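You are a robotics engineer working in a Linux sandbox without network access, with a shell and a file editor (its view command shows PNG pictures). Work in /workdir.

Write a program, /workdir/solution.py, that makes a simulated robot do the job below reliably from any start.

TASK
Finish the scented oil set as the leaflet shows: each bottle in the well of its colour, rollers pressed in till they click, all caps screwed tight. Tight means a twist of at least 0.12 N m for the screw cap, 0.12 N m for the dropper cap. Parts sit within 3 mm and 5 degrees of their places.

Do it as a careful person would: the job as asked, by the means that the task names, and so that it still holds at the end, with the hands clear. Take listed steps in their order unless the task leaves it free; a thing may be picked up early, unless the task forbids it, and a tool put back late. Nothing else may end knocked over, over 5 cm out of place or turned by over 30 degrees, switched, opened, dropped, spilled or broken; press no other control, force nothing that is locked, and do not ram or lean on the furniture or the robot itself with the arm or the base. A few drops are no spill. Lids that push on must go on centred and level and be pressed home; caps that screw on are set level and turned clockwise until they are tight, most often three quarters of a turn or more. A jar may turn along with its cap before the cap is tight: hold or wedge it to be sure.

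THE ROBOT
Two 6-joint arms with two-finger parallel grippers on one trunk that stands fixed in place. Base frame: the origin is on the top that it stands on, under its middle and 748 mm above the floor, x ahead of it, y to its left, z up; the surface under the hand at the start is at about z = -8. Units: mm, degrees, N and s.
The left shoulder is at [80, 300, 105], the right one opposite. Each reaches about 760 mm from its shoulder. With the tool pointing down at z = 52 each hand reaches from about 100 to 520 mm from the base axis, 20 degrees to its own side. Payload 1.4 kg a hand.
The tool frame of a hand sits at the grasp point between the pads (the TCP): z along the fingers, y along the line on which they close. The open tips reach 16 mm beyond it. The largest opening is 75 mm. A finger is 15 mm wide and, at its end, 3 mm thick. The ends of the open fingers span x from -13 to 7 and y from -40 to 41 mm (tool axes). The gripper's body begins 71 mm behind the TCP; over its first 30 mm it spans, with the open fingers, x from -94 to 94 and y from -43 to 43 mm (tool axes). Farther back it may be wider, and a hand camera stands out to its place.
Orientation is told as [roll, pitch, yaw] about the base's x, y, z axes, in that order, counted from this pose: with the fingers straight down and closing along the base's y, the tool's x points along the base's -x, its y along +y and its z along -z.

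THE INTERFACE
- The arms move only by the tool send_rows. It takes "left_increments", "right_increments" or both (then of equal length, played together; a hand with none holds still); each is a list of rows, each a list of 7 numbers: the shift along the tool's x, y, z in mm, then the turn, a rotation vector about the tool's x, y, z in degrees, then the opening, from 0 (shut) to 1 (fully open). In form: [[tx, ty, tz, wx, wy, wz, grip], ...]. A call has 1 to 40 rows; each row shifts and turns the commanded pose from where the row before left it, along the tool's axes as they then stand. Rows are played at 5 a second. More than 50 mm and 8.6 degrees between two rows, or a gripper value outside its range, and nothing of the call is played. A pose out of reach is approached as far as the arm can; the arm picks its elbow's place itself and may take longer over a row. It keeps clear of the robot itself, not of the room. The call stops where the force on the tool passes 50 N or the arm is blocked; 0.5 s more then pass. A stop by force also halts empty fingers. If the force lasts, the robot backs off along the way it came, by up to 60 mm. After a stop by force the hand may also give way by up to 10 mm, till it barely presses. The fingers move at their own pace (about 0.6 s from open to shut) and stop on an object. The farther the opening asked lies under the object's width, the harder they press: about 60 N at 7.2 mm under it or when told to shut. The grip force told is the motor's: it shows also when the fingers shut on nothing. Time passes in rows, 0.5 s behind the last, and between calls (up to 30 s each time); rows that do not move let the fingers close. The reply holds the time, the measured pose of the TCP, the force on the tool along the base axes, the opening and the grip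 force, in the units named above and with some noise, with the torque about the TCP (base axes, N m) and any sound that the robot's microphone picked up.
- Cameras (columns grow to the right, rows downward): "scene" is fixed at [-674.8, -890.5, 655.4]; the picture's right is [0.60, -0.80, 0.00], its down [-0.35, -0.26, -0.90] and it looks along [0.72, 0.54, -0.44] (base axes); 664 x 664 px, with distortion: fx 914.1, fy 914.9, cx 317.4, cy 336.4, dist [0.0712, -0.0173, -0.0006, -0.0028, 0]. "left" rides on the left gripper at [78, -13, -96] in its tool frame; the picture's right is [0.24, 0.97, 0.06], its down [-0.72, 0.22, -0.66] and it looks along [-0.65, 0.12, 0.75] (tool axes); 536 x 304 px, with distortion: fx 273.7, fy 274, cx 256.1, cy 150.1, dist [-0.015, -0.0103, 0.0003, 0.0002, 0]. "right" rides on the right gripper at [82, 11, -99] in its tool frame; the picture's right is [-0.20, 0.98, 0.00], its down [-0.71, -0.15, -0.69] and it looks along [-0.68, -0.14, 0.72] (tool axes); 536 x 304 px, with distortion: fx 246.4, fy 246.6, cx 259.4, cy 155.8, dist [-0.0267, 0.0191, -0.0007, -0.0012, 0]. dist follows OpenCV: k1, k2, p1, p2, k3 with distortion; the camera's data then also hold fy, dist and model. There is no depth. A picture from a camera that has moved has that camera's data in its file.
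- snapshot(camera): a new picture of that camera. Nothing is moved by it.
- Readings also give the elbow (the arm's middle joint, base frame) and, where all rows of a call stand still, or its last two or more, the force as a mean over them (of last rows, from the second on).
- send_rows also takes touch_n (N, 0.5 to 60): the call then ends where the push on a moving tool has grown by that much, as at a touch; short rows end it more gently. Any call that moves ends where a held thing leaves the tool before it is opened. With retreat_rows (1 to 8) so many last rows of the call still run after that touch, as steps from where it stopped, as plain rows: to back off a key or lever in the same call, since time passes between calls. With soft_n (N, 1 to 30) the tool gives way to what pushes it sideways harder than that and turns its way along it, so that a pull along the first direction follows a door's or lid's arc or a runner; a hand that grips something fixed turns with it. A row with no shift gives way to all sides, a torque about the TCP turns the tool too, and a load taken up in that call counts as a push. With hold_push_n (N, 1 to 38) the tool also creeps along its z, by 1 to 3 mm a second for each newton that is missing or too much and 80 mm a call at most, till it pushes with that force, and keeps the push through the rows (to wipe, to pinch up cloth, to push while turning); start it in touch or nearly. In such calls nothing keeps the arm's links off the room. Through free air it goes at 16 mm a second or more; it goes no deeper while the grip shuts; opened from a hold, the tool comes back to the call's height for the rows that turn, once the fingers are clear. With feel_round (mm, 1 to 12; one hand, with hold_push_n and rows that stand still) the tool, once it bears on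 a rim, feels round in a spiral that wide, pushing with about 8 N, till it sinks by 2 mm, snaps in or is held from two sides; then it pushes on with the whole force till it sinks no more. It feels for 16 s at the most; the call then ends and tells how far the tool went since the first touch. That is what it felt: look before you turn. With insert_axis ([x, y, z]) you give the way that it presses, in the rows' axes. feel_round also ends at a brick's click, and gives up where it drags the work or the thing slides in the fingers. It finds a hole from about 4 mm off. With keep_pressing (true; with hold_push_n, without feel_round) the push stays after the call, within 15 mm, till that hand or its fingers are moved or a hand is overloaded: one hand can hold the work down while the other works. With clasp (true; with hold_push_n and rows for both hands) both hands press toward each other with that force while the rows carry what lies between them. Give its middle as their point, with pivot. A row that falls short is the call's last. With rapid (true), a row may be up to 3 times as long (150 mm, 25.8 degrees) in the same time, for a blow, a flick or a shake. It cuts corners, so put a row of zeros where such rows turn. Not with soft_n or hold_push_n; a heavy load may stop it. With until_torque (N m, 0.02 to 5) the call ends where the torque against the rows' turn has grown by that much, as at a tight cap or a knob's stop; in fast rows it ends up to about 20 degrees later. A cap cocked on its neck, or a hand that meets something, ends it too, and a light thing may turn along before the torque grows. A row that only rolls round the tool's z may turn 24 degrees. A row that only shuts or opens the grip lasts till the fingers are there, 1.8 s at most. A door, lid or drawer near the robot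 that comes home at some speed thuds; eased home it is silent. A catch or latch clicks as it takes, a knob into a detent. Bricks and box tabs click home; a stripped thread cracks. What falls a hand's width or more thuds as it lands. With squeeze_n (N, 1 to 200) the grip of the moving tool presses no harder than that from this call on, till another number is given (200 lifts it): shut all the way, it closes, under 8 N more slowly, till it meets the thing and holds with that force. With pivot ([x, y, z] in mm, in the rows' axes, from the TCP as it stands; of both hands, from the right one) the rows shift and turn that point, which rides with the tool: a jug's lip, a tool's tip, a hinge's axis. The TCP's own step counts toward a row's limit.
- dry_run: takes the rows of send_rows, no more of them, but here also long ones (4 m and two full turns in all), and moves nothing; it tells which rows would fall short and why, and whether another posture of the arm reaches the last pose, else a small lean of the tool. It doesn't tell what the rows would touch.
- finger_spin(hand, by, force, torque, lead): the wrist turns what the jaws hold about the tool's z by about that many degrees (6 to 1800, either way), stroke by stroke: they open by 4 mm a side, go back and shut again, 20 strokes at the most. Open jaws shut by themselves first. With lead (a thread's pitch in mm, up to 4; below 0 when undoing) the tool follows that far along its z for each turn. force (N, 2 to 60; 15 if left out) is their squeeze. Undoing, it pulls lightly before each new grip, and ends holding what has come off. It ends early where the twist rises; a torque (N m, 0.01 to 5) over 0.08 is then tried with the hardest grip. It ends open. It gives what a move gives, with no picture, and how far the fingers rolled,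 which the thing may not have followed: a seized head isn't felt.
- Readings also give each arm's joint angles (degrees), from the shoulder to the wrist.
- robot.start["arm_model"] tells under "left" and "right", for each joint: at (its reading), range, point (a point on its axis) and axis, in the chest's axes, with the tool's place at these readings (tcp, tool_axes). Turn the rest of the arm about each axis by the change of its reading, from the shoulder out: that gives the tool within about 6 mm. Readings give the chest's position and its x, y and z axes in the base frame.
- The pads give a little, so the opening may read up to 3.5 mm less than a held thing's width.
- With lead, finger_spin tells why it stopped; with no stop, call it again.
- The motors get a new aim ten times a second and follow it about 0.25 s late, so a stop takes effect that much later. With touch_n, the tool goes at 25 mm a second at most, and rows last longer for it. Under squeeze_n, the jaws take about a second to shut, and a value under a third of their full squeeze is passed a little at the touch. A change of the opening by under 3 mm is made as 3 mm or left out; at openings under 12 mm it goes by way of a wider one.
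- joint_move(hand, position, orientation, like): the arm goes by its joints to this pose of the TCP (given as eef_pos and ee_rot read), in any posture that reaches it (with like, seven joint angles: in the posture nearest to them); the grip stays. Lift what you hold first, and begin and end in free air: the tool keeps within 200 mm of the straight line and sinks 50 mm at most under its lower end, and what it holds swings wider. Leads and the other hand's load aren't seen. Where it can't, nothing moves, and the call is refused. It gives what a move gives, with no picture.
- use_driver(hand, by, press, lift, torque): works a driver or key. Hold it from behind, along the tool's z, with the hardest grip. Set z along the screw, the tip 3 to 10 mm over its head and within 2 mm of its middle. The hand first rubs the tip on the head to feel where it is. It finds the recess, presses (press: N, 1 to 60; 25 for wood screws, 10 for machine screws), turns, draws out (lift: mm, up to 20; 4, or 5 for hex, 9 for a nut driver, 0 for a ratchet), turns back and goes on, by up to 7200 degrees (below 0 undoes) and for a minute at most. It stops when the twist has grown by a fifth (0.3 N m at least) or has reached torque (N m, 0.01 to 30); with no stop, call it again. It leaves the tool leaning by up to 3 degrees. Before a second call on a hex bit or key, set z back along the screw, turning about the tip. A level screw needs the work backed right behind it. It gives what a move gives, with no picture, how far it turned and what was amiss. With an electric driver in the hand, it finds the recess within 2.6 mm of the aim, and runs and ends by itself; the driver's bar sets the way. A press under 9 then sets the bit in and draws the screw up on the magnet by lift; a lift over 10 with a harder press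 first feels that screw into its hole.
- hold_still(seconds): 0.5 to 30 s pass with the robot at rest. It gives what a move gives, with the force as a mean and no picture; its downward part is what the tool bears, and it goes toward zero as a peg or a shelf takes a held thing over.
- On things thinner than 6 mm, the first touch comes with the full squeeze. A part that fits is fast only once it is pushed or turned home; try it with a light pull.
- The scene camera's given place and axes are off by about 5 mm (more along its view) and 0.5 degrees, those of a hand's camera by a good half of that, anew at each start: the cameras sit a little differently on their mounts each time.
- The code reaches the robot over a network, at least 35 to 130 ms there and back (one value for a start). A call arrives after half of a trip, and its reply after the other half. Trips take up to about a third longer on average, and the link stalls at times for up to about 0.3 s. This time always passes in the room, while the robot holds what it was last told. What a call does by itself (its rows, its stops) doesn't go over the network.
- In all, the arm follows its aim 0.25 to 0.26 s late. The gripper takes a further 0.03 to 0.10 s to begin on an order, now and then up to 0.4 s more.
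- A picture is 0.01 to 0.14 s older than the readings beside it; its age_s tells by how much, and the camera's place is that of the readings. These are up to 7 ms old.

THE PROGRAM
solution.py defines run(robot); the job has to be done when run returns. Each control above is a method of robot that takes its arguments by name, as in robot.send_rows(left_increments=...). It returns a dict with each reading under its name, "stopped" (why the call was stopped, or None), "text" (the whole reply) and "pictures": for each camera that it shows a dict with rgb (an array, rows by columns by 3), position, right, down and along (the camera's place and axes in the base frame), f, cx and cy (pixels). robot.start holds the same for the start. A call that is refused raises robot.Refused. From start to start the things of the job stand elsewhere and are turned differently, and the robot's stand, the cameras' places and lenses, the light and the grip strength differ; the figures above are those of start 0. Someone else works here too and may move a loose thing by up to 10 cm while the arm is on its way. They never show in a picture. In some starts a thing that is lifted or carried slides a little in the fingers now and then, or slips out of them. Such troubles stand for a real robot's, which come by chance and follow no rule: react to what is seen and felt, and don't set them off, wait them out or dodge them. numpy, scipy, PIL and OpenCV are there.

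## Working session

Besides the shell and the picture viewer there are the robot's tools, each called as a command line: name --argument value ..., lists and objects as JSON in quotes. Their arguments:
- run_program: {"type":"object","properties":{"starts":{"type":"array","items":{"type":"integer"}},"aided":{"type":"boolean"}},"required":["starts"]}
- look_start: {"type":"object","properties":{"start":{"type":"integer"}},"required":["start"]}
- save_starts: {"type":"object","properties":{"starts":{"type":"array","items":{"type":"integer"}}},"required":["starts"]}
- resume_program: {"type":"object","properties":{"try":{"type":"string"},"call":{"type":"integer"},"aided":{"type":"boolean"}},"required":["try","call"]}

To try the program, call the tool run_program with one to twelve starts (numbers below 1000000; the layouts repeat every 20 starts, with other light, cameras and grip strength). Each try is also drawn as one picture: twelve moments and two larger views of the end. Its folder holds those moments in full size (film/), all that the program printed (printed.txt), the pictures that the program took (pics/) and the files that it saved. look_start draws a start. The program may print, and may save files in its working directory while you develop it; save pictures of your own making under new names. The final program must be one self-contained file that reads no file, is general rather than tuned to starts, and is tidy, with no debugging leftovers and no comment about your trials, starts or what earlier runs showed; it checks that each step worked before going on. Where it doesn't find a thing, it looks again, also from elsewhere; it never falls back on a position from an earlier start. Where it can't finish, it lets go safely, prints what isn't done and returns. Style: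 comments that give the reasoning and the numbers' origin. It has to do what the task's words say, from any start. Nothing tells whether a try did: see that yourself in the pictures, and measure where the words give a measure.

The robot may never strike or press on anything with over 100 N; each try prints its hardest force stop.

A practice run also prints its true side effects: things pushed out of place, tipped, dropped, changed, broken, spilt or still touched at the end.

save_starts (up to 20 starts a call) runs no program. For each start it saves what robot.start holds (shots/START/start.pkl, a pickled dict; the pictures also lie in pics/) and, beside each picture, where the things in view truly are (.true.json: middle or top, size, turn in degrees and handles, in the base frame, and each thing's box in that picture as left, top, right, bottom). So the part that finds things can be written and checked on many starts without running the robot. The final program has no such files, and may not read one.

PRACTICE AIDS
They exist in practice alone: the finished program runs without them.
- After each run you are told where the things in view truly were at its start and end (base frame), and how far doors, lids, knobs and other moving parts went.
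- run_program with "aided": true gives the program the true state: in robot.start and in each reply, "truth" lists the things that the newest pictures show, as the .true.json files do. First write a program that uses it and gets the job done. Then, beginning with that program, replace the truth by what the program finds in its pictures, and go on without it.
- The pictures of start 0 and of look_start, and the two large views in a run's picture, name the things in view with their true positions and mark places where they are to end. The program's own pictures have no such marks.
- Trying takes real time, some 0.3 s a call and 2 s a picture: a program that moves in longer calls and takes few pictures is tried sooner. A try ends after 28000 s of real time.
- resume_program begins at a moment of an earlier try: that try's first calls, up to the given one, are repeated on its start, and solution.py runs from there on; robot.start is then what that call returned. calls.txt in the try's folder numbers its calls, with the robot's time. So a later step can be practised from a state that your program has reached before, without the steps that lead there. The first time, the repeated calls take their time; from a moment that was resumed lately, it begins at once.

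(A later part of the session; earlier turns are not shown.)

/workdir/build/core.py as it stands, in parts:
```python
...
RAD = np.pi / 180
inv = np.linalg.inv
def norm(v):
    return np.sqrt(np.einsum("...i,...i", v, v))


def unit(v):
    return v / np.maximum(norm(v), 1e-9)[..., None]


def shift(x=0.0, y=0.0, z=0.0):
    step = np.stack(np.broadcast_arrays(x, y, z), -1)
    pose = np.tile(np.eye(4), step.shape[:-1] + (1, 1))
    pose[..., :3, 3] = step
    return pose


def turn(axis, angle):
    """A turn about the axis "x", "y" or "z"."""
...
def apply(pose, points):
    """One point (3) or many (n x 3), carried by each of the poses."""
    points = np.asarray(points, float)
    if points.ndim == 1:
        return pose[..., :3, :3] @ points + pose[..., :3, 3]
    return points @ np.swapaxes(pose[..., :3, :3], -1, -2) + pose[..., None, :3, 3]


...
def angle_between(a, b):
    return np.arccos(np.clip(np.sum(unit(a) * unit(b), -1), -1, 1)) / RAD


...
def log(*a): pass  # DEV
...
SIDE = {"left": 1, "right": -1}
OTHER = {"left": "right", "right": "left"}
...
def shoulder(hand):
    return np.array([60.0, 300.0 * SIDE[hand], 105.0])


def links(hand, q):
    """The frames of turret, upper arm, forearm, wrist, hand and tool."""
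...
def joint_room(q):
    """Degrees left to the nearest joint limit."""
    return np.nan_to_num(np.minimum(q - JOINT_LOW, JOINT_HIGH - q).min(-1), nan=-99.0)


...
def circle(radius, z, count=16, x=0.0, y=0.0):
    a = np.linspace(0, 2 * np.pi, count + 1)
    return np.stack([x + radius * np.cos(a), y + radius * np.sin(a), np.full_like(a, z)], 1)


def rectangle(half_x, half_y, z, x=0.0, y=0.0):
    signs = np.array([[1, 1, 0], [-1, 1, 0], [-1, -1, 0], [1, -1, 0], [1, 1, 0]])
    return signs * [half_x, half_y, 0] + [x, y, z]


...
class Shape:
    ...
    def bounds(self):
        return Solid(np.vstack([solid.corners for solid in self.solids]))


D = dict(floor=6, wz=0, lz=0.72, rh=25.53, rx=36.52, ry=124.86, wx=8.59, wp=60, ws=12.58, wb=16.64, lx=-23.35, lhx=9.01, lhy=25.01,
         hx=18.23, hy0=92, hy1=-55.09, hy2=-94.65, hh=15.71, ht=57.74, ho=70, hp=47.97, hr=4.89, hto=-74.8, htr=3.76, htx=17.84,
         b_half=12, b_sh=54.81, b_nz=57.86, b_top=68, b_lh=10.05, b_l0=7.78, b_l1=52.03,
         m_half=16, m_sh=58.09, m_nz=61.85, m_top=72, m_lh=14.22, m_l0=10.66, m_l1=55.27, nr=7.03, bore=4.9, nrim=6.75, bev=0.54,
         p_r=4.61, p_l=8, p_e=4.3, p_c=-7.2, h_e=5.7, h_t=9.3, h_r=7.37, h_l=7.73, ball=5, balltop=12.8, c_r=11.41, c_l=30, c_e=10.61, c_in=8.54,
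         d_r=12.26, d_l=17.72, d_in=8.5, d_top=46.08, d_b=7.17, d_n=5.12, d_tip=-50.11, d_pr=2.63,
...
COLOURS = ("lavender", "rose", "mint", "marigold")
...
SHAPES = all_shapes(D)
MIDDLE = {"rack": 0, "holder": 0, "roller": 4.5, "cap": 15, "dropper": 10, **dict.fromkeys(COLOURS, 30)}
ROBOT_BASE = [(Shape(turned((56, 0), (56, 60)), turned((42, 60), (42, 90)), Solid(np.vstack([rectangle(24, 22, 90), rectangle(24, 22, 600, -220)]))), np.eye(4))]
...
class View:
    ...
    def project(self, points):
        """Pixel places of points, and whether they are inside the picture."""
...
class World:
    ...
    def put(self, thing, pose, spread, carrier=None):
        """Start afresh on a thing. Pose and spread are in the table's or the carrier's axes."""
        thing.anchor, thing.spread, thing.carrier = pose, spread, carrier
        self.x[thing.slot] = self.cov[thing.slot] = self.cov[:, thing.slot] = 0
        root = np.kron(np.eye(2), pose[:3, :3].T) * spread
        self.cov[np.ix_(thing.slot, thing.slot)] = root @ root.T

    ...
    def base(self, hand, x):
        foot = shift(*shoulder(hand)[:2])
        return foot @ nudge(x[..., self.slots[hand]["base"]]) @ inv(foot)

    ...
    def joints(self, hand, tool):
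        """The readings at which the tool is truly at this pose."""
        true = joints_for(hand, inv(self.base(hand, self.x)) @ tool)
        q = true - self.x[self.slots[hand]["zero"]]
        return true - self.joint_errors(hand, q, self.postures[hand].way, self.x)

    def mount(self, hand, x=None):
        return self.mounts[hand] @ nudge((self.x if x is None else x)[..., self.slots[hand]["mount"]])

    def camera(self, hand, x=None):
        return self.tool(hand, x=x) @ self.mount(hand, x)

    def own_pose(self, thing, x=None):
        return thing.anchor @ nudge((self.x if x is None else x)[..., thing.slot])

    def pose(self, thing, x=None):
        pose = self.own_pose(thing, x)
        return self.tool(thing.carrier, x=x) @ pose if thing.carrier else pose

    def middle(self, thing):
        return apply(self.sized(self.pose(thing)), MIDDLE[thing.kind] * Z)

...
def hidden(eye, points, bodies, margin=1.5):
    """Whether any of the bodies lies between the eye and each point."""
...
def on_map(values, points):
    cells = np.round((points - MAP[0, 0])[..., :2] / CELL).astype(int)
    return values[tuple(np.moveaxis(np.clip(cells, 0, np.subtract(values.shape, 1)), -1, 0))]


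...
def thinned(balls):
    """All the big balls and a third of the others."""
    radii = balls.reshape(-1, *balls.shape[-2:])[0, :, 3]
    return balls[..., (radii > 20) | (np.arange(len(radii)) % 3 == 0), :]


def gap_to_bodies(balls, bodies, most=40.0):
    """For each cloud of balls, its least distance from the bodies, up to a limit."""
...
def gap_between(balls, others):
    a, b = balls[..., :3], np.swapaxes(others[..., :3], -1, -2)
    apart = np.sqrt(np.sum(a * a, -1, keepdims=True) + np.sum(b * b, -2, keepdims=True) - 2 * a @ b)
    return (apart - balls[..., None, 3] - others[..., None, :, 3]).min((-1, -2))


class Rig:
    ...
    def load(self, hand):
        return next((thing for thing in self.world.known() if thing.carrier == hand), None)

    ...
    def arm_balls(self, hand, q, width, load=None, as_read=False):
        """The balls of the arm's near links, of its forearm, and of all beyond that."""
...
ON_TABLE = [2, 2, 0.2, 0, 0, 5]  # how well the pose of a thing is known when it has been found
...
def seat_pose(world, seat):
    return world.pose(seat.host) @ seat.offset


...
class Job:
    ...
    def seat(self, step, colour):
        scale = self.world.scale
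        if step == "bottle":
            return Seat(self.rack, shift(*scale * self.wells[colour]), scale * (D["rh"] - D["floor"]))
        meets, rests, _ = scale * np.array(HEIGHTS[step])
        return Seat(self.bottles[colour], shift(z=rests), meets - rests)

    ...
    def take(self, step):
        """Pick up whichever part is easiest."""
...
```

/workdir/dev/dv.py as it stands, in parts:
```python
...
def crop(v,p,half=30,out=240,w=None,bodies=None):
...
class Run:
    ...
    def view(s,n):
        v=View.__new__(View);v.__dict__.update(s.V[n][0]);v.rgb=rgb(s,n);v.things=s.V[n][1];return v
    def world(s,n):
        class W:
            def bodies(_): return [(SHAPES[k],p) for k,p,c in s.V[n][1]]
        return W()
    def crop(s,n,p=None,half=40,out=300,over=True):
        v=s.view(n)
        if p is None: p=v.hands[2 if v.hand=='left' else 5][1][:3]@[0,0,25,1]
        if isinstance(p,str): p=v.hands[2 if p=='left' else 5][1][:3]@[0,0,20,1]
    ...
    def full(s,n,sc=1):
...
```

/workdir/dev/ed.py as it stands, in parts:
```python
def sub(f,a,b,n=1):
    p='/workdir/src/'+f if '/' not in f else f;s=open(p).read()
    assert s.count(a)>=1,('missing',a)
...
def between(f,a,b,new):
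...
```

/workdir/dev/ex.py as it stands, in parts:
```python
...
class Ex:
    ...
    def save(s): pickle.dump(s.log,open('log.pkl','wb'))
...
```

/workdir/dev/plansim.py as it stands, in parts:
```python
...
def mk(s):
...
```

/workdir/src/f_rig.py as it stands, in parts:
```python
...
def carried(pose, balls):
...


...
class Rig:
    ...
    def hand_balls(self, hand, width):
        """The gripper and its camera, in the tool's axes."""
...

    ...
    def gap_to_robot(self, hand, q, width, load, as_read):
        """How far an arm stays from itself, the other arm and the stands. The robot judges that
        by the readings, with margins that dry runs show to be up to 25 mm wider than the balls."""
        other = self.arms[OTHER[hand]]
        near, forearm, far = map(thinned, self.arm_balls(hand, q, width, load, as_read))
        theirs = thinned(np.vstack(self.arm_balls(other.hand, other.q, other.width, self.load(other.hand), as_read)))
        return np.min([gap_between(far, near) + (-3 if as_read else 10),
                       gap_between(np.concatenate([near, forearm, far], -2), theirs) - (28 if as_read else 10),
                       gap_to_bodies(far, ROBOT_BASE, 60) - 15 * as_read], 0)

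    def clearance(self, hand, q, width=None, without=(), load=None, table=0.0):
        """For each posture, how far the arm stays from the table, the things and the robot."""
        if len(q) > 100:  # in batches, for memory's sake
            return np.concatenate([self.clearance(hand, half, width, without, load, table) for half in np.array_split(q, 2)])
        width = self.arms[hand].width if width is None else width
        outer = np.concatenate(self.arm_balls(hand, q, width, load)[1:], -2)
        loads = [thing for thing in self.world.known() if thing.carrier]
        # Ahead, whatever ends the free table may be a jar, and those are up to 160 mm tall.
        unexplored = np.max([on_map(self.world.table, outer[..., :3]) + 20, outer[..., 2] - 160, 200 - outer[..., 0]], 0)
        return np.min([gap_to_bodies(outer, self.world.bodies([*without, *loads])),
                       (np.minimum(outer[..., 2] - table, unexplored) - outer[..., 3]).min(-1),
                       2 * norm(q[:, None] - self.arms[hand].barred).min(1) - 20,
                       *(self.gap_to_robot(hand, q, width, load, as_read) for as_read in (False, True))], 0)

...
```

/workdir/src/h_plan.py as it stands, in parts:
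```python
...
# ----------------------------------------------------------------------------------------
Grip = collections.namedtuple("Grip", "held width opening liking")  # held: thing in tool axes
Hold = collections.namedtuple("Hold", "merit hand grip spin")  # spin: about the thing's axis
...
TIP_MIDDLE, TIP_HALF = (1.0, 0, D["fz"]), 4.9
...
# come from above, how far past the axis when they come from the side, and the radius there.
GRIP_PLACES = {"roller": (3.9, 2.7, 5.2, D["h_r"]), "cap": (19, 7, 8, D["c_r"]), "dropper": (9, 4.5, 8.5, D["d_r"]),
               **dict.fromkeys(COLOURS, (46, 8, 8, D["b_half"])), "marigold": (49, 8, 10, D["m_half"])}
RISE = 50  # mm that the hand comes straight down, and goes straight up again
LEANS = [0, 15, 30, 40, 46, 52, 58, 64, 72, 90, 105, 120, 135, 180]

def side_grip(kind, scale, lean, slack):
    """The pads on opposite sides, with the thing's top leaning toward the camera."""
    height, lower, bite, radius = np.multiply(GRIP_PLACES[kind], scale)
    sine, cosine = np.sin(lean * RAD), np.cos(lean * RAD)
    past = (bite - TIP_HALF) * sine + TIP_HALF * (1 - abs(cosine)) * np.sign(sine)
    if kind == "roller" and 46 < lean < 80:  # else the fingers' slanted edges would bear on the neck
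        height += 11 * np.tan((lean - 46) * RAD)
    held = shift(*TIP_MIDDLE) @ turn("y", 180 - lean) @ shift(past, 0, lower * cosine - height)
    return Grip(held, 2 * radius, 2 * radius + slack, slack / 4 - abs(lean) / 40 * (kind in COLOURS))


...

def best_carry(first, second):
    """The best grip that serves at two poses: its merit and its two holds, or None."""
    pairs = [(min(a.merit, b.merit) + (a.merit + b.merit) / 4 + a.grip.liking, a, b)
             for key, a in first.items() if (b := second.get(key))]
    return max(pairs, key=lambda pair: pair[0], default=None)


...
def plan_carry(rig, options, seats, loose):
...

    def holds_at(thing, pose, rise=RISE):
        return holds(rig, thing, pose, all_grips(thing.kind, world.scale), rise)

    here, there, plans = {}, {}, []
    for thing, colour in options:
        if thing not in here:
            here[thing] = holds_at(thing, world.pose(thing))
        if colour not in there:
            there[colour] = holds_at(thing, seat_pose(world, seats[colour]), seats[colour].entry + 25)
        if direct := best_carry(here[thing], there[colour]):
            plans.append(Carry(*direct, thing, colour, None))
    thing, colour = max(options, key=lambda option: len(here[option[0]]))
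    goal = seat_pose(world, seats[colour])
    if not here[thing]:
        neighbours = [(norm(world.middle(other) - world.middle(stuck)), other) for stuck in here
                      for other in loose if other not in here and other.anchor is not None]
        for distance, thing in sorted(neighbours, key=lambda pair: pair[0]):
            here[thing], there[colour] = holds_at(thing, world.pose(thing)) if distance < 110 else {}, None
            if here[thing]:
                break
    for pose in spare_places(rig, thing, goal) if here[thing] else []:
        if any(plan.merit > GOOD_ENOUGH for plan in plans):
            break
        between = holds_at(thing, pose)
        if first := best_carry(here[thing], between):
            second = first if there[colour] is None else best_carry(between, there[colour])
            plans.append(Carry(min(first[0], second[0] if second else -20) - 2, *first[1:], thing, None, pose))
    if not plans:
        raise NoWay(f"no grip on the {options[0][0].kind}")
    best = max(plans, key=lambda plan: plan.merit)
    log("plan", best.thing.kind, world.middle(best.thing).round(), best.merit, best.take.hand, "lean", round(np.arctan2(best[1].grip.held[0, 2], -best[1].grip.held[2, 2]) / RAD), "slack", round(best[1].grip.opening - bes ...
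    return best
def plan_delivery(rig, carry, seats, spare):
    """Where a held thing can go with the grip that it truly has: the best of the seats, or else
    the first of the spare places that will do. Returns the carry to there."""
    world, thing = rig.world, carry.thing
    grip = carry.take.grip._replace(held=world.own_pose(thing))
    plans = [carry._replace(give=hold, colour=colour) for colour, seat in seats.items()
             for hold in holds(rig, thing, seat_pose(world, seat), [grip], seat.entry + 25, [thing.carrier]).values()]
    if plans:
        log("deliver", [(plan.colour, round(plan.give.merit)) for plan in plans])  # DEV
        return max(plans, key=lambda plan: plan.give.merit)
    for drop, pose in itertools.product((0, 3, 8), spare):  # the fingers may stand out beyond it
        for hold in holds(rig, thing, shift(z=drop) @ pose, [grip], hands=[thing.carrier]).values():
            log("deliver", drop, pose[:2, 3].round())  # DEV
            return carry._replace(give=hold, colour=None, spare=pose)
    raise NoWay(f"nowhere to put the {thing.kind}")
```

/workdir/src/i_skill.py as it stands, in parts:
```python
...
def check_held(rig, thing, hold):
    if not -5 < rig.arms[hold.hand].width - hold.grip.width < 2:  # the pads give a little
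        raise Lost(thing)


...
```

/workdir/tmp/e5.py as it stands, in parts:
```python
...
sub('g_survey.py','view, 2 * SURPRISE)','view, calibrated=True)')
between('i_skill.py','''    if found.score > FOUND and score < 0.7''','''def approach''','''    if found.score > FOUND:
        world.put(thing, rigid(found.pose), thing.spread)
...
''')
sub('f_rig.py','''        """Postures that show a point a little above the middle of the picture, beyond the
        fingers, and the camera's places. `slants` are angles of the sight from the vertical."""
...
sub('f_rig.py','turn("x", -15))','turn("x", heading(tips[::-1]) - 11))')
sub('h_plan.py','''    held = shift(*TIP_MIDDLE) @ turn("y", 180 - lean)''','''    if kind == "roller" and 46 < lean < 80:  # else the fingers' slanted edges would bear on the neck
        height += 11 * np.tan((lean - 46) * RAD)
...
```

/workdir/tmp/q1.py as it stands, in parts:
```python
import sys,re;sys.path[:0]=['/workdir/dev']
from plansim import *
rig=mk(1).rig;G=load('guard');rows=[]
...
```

View /workdir/tmp/a.png

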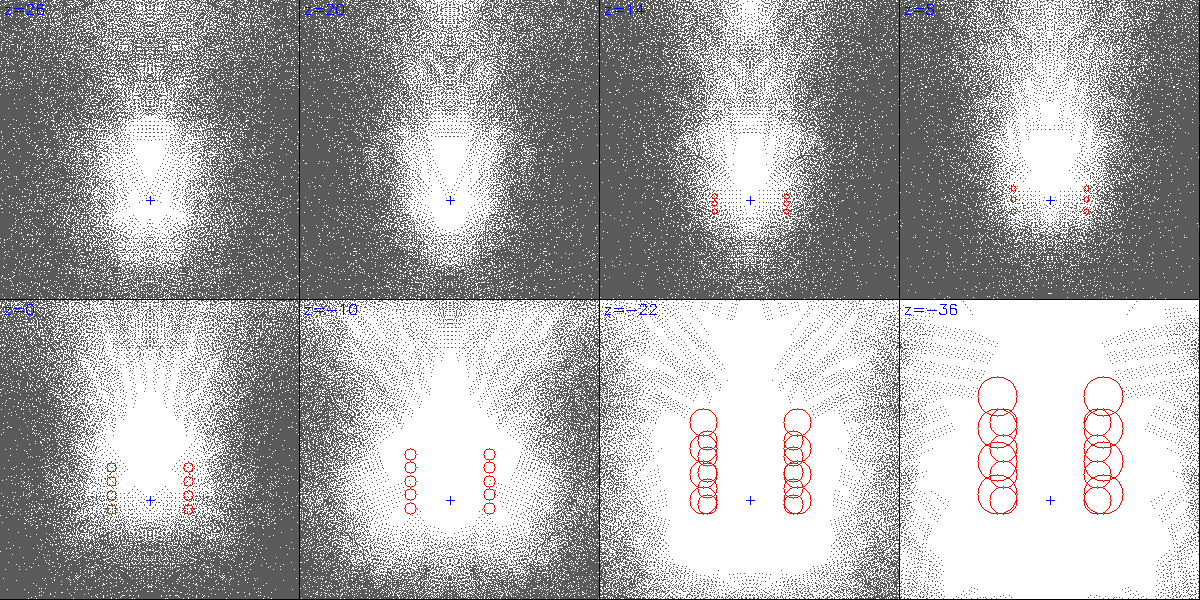

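```bash
cd /workdir && cat > tmp/q3.py <<'E'
import sys,re;sys.path[:0]=['/workdir/dev','/workdir/tmp']
from q1 import *
OK,BAD=load('guard2');S=2.6
im=np.full((620,1150,3),255,np.uint8);px=lambda p:(int((-50-p[1])*S),int((200-p[0])*S))
cv2.rectangle(im,px((16,-414)),px((104,-186)),(0,0,0));cv2.rectangle(im,px((23,-342)),px((105,-258)),(0,0,0));cv2.circle(im,px((0,0)),int(56*S),(0,0,0))
for h,q in OK:
    p=apply(links(h,q)[-1],16*Z)
    if p[2]<0: cv2.circle(im,px(p),3,(0,160,0) if h=='right' else (220,160,0),-1)
for h,q in BAD:
    p=apply(links(h,q)[-1],16*Z);cv2.putText(im,str(int(p[2])),np.add(px(p),(-7,4)).tolist(),0,.36,(0,0,220) if h=='right' else (200,0,200))
cv2.imwrite('tmp/a.png',im)
E
python3 tmp/q3.py
```

```text
(no output)
```

View /workdir/tmp/a.png

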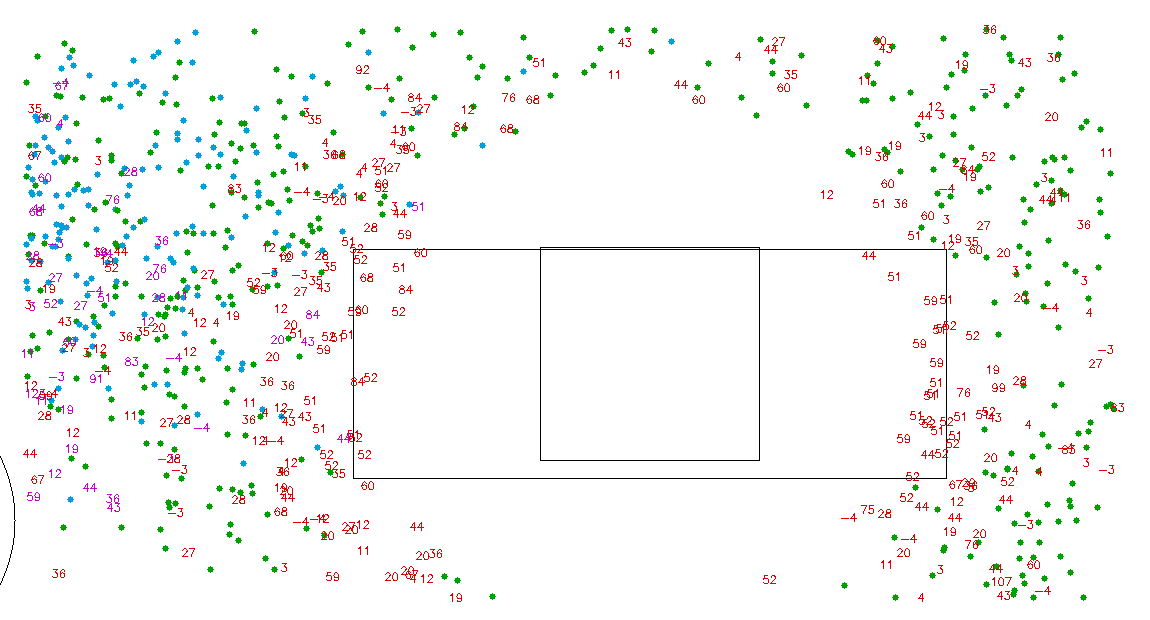

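```bash
cd /workdir && cat > tmp/q4.py <<'E'
import sys,re;sys.path[:0]=['/workdir/dev','/workdir/tmp']
from q1 import *
from scipy.optimize import least_squares
OK,BAD=load('guard2');A=OK+BAD;y=np.r_[np.ones(len(OK)),-np.ones(len(BAD))]
F=np.array([links(h,q) for h,q in A]);cam=np.array([rig.world.mounts[h][:3,3] for h,q in A])
def seg(a,b,c,d):
    u,v,w=b-a,d-c,a-c;dot=lambda p,q:np.sum(p*q,-1,keepdims=True);uu,vv,uv,uw,vw=dot(u,u)+1e-9,dot(v,v)+1e-9,dot(u,v),dot(u,w),dot(v,w)
    s=np.clip((uv*vw-vv*uw)/(uu*vv-uv**2+1e-9),0,1);t=np.clip((uv*s+vw)/vv,0,1);s=np.clip((uv*t-uw)/uu,0,1);return norm(w+s*u-t*v)
# frame, mirror, a, b, r
M=dict(tip=(5,1,[0,20,8,-8,22,-15,12]),fin=(5,1,[-10,25,-25,-35,28,-50,20]),palm=(5,0,[-44,-40,-75,-44,40,-75,42]),wr=(5,0,[-44,0,-105,-44,0,-180,39]),cam=(5,0,[0,0,-10,0,0,-12,25]),w3=(3,0,[0,0,0,50,0,-70,40]),fore=(2,0,[20,0,55,245,0,60,40]))
S=dict(plate=(None,0,[60,-225,8,60,-375,8,44]),motor=(None,0,[60,-300,30,60,-300,90,48]),foot=(None,0,[0,0,0,0,0,50,50]),mast=(None,0,[0,0,90,-220,0,600,24]),tur=(0,0,[20,-20,0,20,20,0,42]),up=(1,0,[0,0,20,0,0,264,42]))
x0=np.concatenate([v[2] for v in (*M.values(),*S.values())]).astype(float)
def gaps(x):
    P=dict(zip([*M,*S],x.reshape(-1,7)));out={}
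    def ends(k,d):
        for m in ([1,1,1],[1,-1,1])[:1+d[k][1]]:
            e=[P[k][i:i+3]*m+(cam if k=='cam' else 0*cam) for i in (0,3)]
            yield e if d[k][0] is None else [np.einsum('nij,nj->ni',F[:,d[k][0],:3,:3],p)+F[:,d[k][0],:3,3] for p in e]
    E={k:list(ends(k,d)) for d in (M,S) for k in d}
    for a in M:
        for b in S:
            if not(a=='fore' and b in('tur','up')): out[a,b]=np.min([seg(*e,*E[b][0]) for e in E[a]],0)-P[a][6]-P[b][6]
    return out
x=x0
for soft in (8,4,2,1):
    def res(x):
        g=np.array(list(gaps(x).values()));g=-soft*np.log(np.exp(-g/soft).sum(0)+1e-30);return np.r_[np.sqrt(2*np.logaddexp(0,-y*g/soft)),(x-x0)/18]
    x=least_squares(res,x,loss='soft_l1',f_scale=2,max_nfev=25).x
    G=gaps(x);g=np.min(list(G.values()),0);print(soft,np.percentile(g[y>0],[0,1,3]).round(1),np.percentile(g[y<0],[90,97,100]).round(1),(y*g<0).sum())
for k,v in zip([*M,*S],x.reshape(-1,7)): print(k,v.round().astype(int).tolist())
print(collections.Counter(list(G)[i] for i in np.argmin(list(G.values()),0)[y<0]).most_common(16));np.save('tmp/q4.npy',x)
E
time python3 tmp/q4.py
```

```text
8 [-7.1 -0.9  1.3] [10.8 13.6 17.4] 282
4 [-8.8 -2.9 -0.9] [4.1 6.1 8.3] 211
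2 [-9.5 -4.2 -1.7] [2.1 3.8 6.5] 171
1 [-10.3  -4.6  -1.8] [1.6 3.4 6.4] 150
tip [3, 0, 5, -2, 18, 3, 14]
fin [-1, 30, -50, -43, 22, -37, 20]
palm [-78, -33, -66, -77, 34, -68, 22]
wr [-46, -2, -105, -44, -5, -176, 33]
cam [0, 17, -21, 6, 6, -14, 18]
w3 [0, 0, 0, 69, 10, -72, 35]
fore [20, 0, 55, 250, -12, 55, 52]
plate [60, -230, 34, 58, -371, 28, 41]
motor [60, -300, 30, 61, -296, 94, 52]
foot [5, 6, 3, -2, 4, 25, 54]
mast [7, -3, 79, -237, 3, 593, 21]
tur [32, 0, -8, 15, 18, -2, 33]
up [21, -1, 22, -10, -5, 263, 27]
[(('fin', 'plate'), 76), (('tip', 'plate'), 69), (('cam', 'up'), 41), (('fin', 'tur'), 27), (('palm', 'mast'), 26), (('palm', 'plate'), 16), (('cam', 'tur'), 13), (('cam', 'mast'), 10), (('palm', 'tur'), 9), (('fin', 'foot'), 9), (('w3', 'mast'), 6), (('tip', 'foot'), 5), (('palm', 'foot'), 5), (('fin', 'mast'), 4), (('fore', 'mast'), 3), (('cam', 'plate'), 2)]
real	1m13.136s
user	1m13.020s
sys	0m0.072s
```

```bash
cd /workdir && cat > tmp/q5.py <<'E'
import sys,re;sys.path[:0]=['/workdir/dev','/workdir/tmp']
from q1 import *
from scipy.optimize import minimize
OK,BAD=load('guard2');A=OK+BAD;y=np.r_[np.ones(len(OK)),-np.ones(len(BAD))]
L=[rig.arm_balls(h,q,33,None,True) for h,q in A];near,far=(thinned(np.array([l[k] for l in L])) for k in (0,2))
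own=gap_between(far,near)+10;base=gap_to_bodies(far,ROBOT_BASE,60);m=(own>3)&(base>3);print(m.sum(),(y[m]<0).sum());far,y,own,base=far[m],y[m],own[m],base[m]
def gap(p):
    d=far[...,:3]-[60,-300,p[0]];d[...,1]=np.maximum(np.abs(d[...,1])-p[1],0);return (norm(d)-far[...,3]*p[3]).min(1)-p[2]
for k in (0,1):
    f=lambda p:gap([*p[:3],p[3] if k else 1])
    p=minimize(lambda p:np.minimum(np.logaddexp(0,-y*f(p)/3),5).sum(),[25,70,50,1],method='Nelder-Mead').x;g=f(p)
    print(p,np.percentile(g[y>0],[0,1,3,10]).round(),np.percentile(g[y<0],[50,80,90,95]).round(),np.sort(np.minimum(own,base)[(y<0)&(g>12)]).round())
E
python3 tmp/q5.py
```

```text
660 130
[19.21 74.68 50.81  1.13] [-18.  -7.  -3.   2.] [ 0.  3.  5. 17.] [ 4.  4.  5.  5.  5.  7. 12. 26.]
[21.12 75.83 51.19  0.64] [-10.  -7.  -3.   2.] [ 0.  3.  6. 19.] [ 4.  4.  5.  5.  5.  7. 12. 26.]
```

```bash
cd /workdir && python3 - <<'E'
import sys;sys.path[:0]=['/workdir/dev']
from plansim import *
rows=[]
for s,col in ((6,'rose'),(12,'marigold')):
    c=load(s);job=mk(s);w=job.world;V=c['views']+c['close'];p=seat_pose(w,job.seat('bottle',col))[:3,3]+12*Z
    V=sorted([v for v in V if v.project(p)[1] and not hidden(v.eye,p[None],v.hands)[0]],key=lambda v:angle_between(v.eye-p,Z)+norm(v.eye-p)/10)[:5]
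    rows.append(np.hstack([crop(v,p,28,260) for v in V]));print([(int(angle_between(v.eye-p,Z)),int(norm(v.eye-p))) for v in V],w.scale)
cv2.imwrite('tmp/a.png',np.vstack(rows))
E
```

```text
[(10, 390), (12, 393), (34, 246), (31, 304), (36, 325)] 1.0150390235300262
[(5, 257), (16, 250), (22, 217), (24, 219), (9, 384)] 1.0645895540994292
```

View /workdir/tmp/a.png

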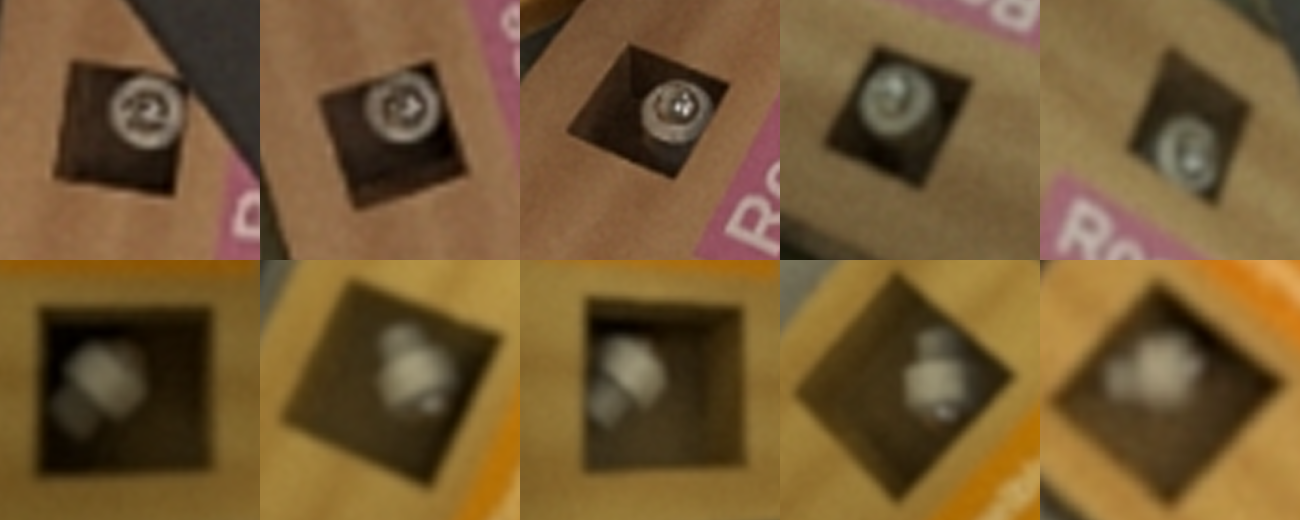

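```bash
cd /workdir && grep -c "rough_grip" src/h_plan.py; cat > tmp/e6.py <<'E'
import sys;sys.path[:0]=['/workdir/dev']
from ed import *
between('h_plan.py','Grip = collections','Hold = ','''# held: the thing's pose in the tool's axes. A grip that isn't firm only serves to get it into the open.
Grip = collections.namedtuple("Grip", "held width opening liking firm")
''')
between('h_plan.py','GRIP_PLACES = {','RISE = ','''# The first place is the best; the others are for things that are hard to get at.
GRIP_PLACES = {"roller": [(3.9, 2.7, 5.2, D["h_r"]), (3.9, 1, 2.5, D["h_r"]), (-6, -1.5, 4, D["p_r"])],
               "cap": [(19, 7, 8, D["c_r"]), (26, 3, 3, D["c_r"]), (5, 3, 3, D["c_r"])],
               "dropper": [(9, 4.5, 8.5, D["d_r"]), (9, 2, 3, D["d_r"]), (36, 4, 6, D["d_b"])],
               **dict.fromkeys(COLOURS, [(46, 8, 8, D["b_half"]), (52, 5, 4, D["b_half"]), (65, 4, 4, D["nr"] + 1)]),
               "marigold": [(49, 8, 10, D["m_half"]), (55, 5, 4, D["m_half"]), (69, 4, 4, D["nr"] + 1)]}
''')
between('h_plan.py','def side_grip(','def best_carry(','''def side_grip(kind, scale, lean, slack, place=0):
    """The pads on opposite sides, with the thing's top leaning toward the camera."""
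    height, lower, bite, radius = np.multiply(GRIP_PLACES[kind][place], scale)
    sine, cosine = np.sin(lean * RAD), np.cos(lean * RAD)
    past = (bite - TIP_HALF) * sine + TIP_HALF * (1 - abs(cosine)) * np.sign(sine)
    if kind == "roller" and 46 < lean < 80 and not place:  # else the slanted edges would bear on the neck
        height += 11 * np.tan((lean - 46) * RAD)
    held = shift(*TIP_MIDDLE) @ turn("y", 180 - lean) @ shift(past, 0, lower * cosine - height)
    liking = slack / 4 - abs(lean) / 40 * (kind in COLOURS) - 1.5 * place
    return Grip(held, 2 * radius, 2 * radius + slack, liking, place <= (kind in COLOURS))


def cross_grip(kind, scale, yaw, lean):
    """The pads on the two ends, or askew across the thing, for one that lies against a wall."""
    _, _, bite, radius = np.multiply(GRIP_PLACES[kind][0], scale)
    corners = scale * SHAPES[kind].bounds.corners
    if kind == "dropper":  # by its collar, where that stands out over the bulb
        corners, bite = scale * SHAPES[kind].solids[0].corners, -radius / 2
    held = turn("z", yaw) @ turn("x", 90) @ shift(z=-scale * MIDDLE[kind])
    across = apply(held, corners)[:, 1]
    held = shift(*TIP_MIDDLE) @ turn("y", -lean) @ shift(1, -across.max() + np.ptp(across) / 2, lean / 12 - bite) @ held
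    return Grip(held, np.ptp(across), np.ptp(across) + 7, -1.0 * (yaw % 180 > 0), False)


def all_grips(kind, scale):
    leans = sorted({sign * lean for lean in LEANS for sign in (1, -1)})[1:]
    grips = [side_grip(kind, scale, lean, slack) for lean in leans for slack in (11, 5)]
    grips += [side_grip(kind, scale, lean, 7, place) for lean in range(-160, 181, 20) for place in (1, 2)]
    if kind not in COLOURS:
        grips += [cross_grip(kind, scale, end + yaw, lean) for end in (0, 180) for lean in (0, 20, 35)
                  for yaw in ((0,) if kind == "dropper" else (0, -25, 25, -50, 50))]
    return {(hand, index): grip for hand in SIDE for index, grip in enumerate(grips)}


def holds(rig, thing, pose, grips, rise=RISE):
    """For each hand's grips, the best way to hold a thing at a pose and to lift it from there.
    The merit counts room for the hand and for the joints, jaws that close level, and the view."""
    world, best, aim = rig.world, {}, apply(pose, GRIP_PLACES[thing.kind][0][0] * Z)
    spins = turn("z", np.arange(0, 360, 90 if thing.kind in COLOURS else 10))
    bodies, heights = world.bodies([thing]), shift(z=[0, 10, rise / 2, rise])[:, None]
    for (hand, index), grip in grips.items():
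        tools = pose @ spins @ inv(grip.held)
        balls = carried(tools, rig.hand_balls(hand, grip.opening))
        usable = (np.abs(tools[:, 2, 1]) < 0.4) & (tools[:, 2, 2] < -0.2) & ((balls[..., 2] - balls[..., 3]).min(1) > 0.3)
        if not usable.any():
            continue
        tools = heights @ tools
        q = world.joints(hand, tools)
        room = np.minimum(joint_room(q[:2]).min(0), joint_room(q[2:]).min(0) + 8)
        if not (usable := usable & (room > 1)).any():
            continue
        tools, q = tools[:, usable], q[:, usable]
        gaps = rig.clearance(hand, q.reshape(-1, 6), grip.opening, [thing], table=-4).reshape(4, -1).min(0)
        if gaps.max() <= 0.8:
            continue
        # The other camera tells most if it can look along the line on which the jaws close.
        facing = np.abs(tools[0, :, :3, 1] @ unit(shoulder(OTHER[hand]) - pose[:3, 3])) * (pose[2, 2] > 0.9)
        blind = hidden(aim, (tools[2] @ world.mount(hand))[:, :3, 3], bodies)
        merits = (2 * np.log(np.clip(gaps, 0.8, 9)) + np.minimum(room[usable], 16) / 8 - np.abs(q[0, :, 4] - 90) / 90
                  - 8 * np.abs(tools[0, :, 2, 1]) + facing - 2 * blind - 99 * (gaps <= 0.8))
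        whim = 0.6 * min(rig.setbacks, 5) * (rig.random.random() - 0.5)
        best[hand, index] = Hold(merits.max() + whim, hand, grip, spins[usable][merits.argmax()])
    return best


''')
between('h_plan.py','''    def holds_at(''','''        if direct :=''','''    def holds_on(thing):
        return holds(rig, thing, world.pose(thing), all_grips(thing.kind, world.scale))

    here, there, plans = {}, {}, []
    for thing, colour in options:
        if thing not in here:
            here[thing] = holds_on(thing)
        if colour not in there:
            firm = {key: grip for key, grip in all_grips(thing.kind, world.scale).items() if grip.firm}
            there[colour] = holds(rig, thing, seat_pose(world, seats[colour]), firm, seats[colour].entry + 25)
''')
sub('h_plan.py','holds_at(thing, world.pose(thing)) if distance','holds_on(thing) if distance')
sub('h_plan.py','between = holds_at(thing, pose)','between = holds(rig, thing, pose, best_grips(here[thing]) | best_grips(there[colour] or {}))')
sub('h_plan.py','key=lambda option: len(here[option[0]]))','key=lambda option: (len(here[option[0]]), len(there[option[1]])))')
sub('h_plan.py','''def best_carry(''','''def best_grips(found):
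    return {key: found[key].grip for key in sorted(found, key=lambda key: -found[key].merit - found[key].grip.liking)[:40]}


def best_carry(''')
sub('h_plan.py','''    grip = carry.take.grip._replace(held=world.own_pose(thing))''','''    grips = {(thing.carrier, 0): carry.take.grip._replace(held=world.own_pose(thing))}''')
sub('h_plan.py','[grip], seat.entry + 25, [thing.carrier])','grips, seat.entry + 25)')
sub('h_plan.py','[grip], hands=[thing.carrier])','grips)')
sub('i_skill.py','''    if not -5 < rig.arms[hold.hand].width - hold.grip.width < 2:  # the pads give a little
''','''    least = hold.grip.width - 5 if hold.grip.firm else 3  # the pads give a little
    if not least < rig.arms[hold.hand].width < hold.grip.width + 2:
''')
between('f_rig.py','''        return np.min([gap_between(far, near)''','''    def clearance''','''        gaps = [gap_between(far, near) + 10,
                gap_between(np.concatenate([near, forearm, far], -2), theirs) - (28 if as_read else 10)]
        if as_read:  # it takes an arm's foot plate for a sausage, give or take 5 mm
            from_plate = far[..., :3] - [60, 0, 20]
            from_plate[..., 1] = np.maximum(np.abs(np.abs(far[..., 1]) - 300) - 75, 0)
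            gaps += [0.7 * (norm(from_plate) - 47 - far[..., 3]).min(-1), 0.7 * gap_to_bodies(far, ROBOT_BASE[:1], 60)]
        return np.min(gaps, 0)

''')
E
python3 tmp/e6.py && ./build.sh && cat > tmp/p2.py <<'E'
import sys;sys.path[:0]=['/workdir/dev']
from plansim import *
for s,k,step,col in eval(sys.argv[1]):
    job=mk(s);w=job.world;rig=job.rig;t=[x for x in job.loose if x.kind==k][0];G=all_grips(k,w.scale)
    if step!='bottle':
        for c in COLOURS: w.put(job.bottles[c],seat_pose(w,job.seat('bottle',c)),ON_TABLE)
    seat=job.seat(step,col);P=seat_pose(w,seat)
    print(s,k,P[:3,3].round(),'table',on_map(w.table,P[:3,3]).round(),on_map(w.table,w.middle(t)).round(),'here',len(holds(rig,t,w.pose(t),G)),'there',len(holds(rig,t,P,G,seat.entry+25)),[f[0].bounds.corners[[0,1,2,3]].round().astype(int).tolist() for f in w.fixtures[3:]])
E
python3 tmp/p2.py "[(12,'lavender','bottle','lavender'),(12,'marigold','bottle','marigold'),(14,'dropper','dropper','marigold')]"
```

```text
0
12 lavender [299. 384.   6.] table 463.0 244.0 here 9 there 32 [[[532, 105, 2], [711, 115, 314], [507, 583, 2], [686, 592, 314]]]
12 marigold [300. 192.   6.] table 378.0 405.0 here 13 there 46 [[[532, 105, 2], [711, 115, 314], [507, 583, 2], [686, 592, 314]]]
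14 dropper [317. -78.  79.] table 435.0 322.0 here 16 there 87 [[[547, -267, 2], [727, -267, 314], [547, 193, 2], [727, 193, 314]]]
```

```bash
cd /workdir; ls; wc -l src/*.py dev/*; cat dev/use; cat dev/go.py; cat build.sh
```

```text
build
build.sh
cache
dev
pics
runs
shots
solution.py
src
start0
tmp
     93 src/a_head.py
    211 src/b_arm.py
    226 src/c_shapes.py
    446 src/d_world.py
    251 src/e_find.py
    276 src/f_rig.py
    209 src/g_survey.py
    172 src/h_plan.py
    279 src/i_skill.py
    113 src/j_fasten.py
    175 src/k_job.py
      0 dev/__pycache__
    130 dev/dv.py
     13 dev/ed.py
     43 dev/ex.py
     40 dev/go.py
     46 dev/ident.py
     45 dev/kin.py
      3 dev/lg
     16 dev/mont.py
     37 dev/plansim.py
     50 dev/rec.py
     18 dev/rollset.py
     72 dev/sfm.py
     17 dev/sm
     11 dev/tr
      6 dev/use
   2998 total
#!/bin/sh
# use [CK [UNTIL]]
cd /workdir; ./build.sh; cp tmp/s_full.py solution.py
[ -n "$1" ] && sed -i "s|^CK=None|CK='$1.pkl'|" solution.py
[ -n "$2" ] && sed -i "s|^UNTIL=None|UNTIL='$2'|" solution.py
exit 0
"""Dev wrapper: recording, log file, checkpoints."""
import sys;sys.path[:0]=['/workdir/build','/workdir/dev']
from dv import *
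import core
def begin(robot,ck=None):
    r=robot if isinstance(robot,Replay) else Rec(robot);t0=time.time();live=isinstance(r,Rec)
    f=open('log.txt' if live else '/workdir/tmp/log.txt','w')
    if live: shutil.copy('/workdir/build/core.py','core_used.txt')
    def log(*a): print(r.n,*[round(float(x),2) if isinstance(x,(float,np.floating)) else x for x in a],file=f,flush=True)
    def checkpoint(obj,label=''):
        log('CHECKPOINT',label,'real',round(time.time()-t0),'cpu',round(time.process_time()))
        if live: pickle.dump(obj,open(f'ck{r.n}.pkl','wb'))
    core.log,core.checkpoint=log,checkpoint
    if ck is None: return r
    job=pickle.load(open(ck,'rb'));rig=job.rig if hasattr(job,'rig') else job
    rig.robot=r
    for a in rig.arms.values():
        a.robot=r
        for k,v in dict(barred=[np.full(6,999.)],at_work=False,free_droop=a.droop).items(): a.__dict__.setdefault(k,v)
        if not hasattr(a,'lead_cov'): a.aim_known=True;a.friction=FRICTION.copy();a.lead_cov=np.diag([.09]*6+[.0016]*6);a.sounds=''
    rig.__dict__.setdefault('setbacks',0);job.__dict__.setdefault('carry',None)
    for t in rig.world.things: t.__dict__.setdefault('spread',ON_TABLE)
    if live: open('from.txt','w').write(ck)
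    return r,job
_look=Rig.look
def look(s,hand):
    v=_look(s,hand);v.n=s.robot.n;flush(s);s.__dict__['_v']=None;PEND[:]=[v,s.world];return v
PEND=[]
def flush(s=None):
    pass
def save_view(w,v):
    if os.path.exists('rec.pkl'):
        with open('views.pkl','ab') as f: pickle.dump((v.n,{k:x for k,x in v.__dict__.items() if k not in('rgb','edge_maps','tints')},[(t.kind,w.sized(w.pose(t)),t.carrier) for t in w.known()]),f)
_enter=World.enter
def enter(w,v):
    _enter(w,v)
    if hasattr(v,'n'): save_view(w,v)
def look(s,hand):
    v=_look(s,hand);v.n=s.robot.n;save_view(s.world,v);return v
Rig.look=look;World.enter=enter
#!/bin/sh
cd /workdir; cat src/*.py > build/core.pywc: dev/__pycache__: Is a directory
```

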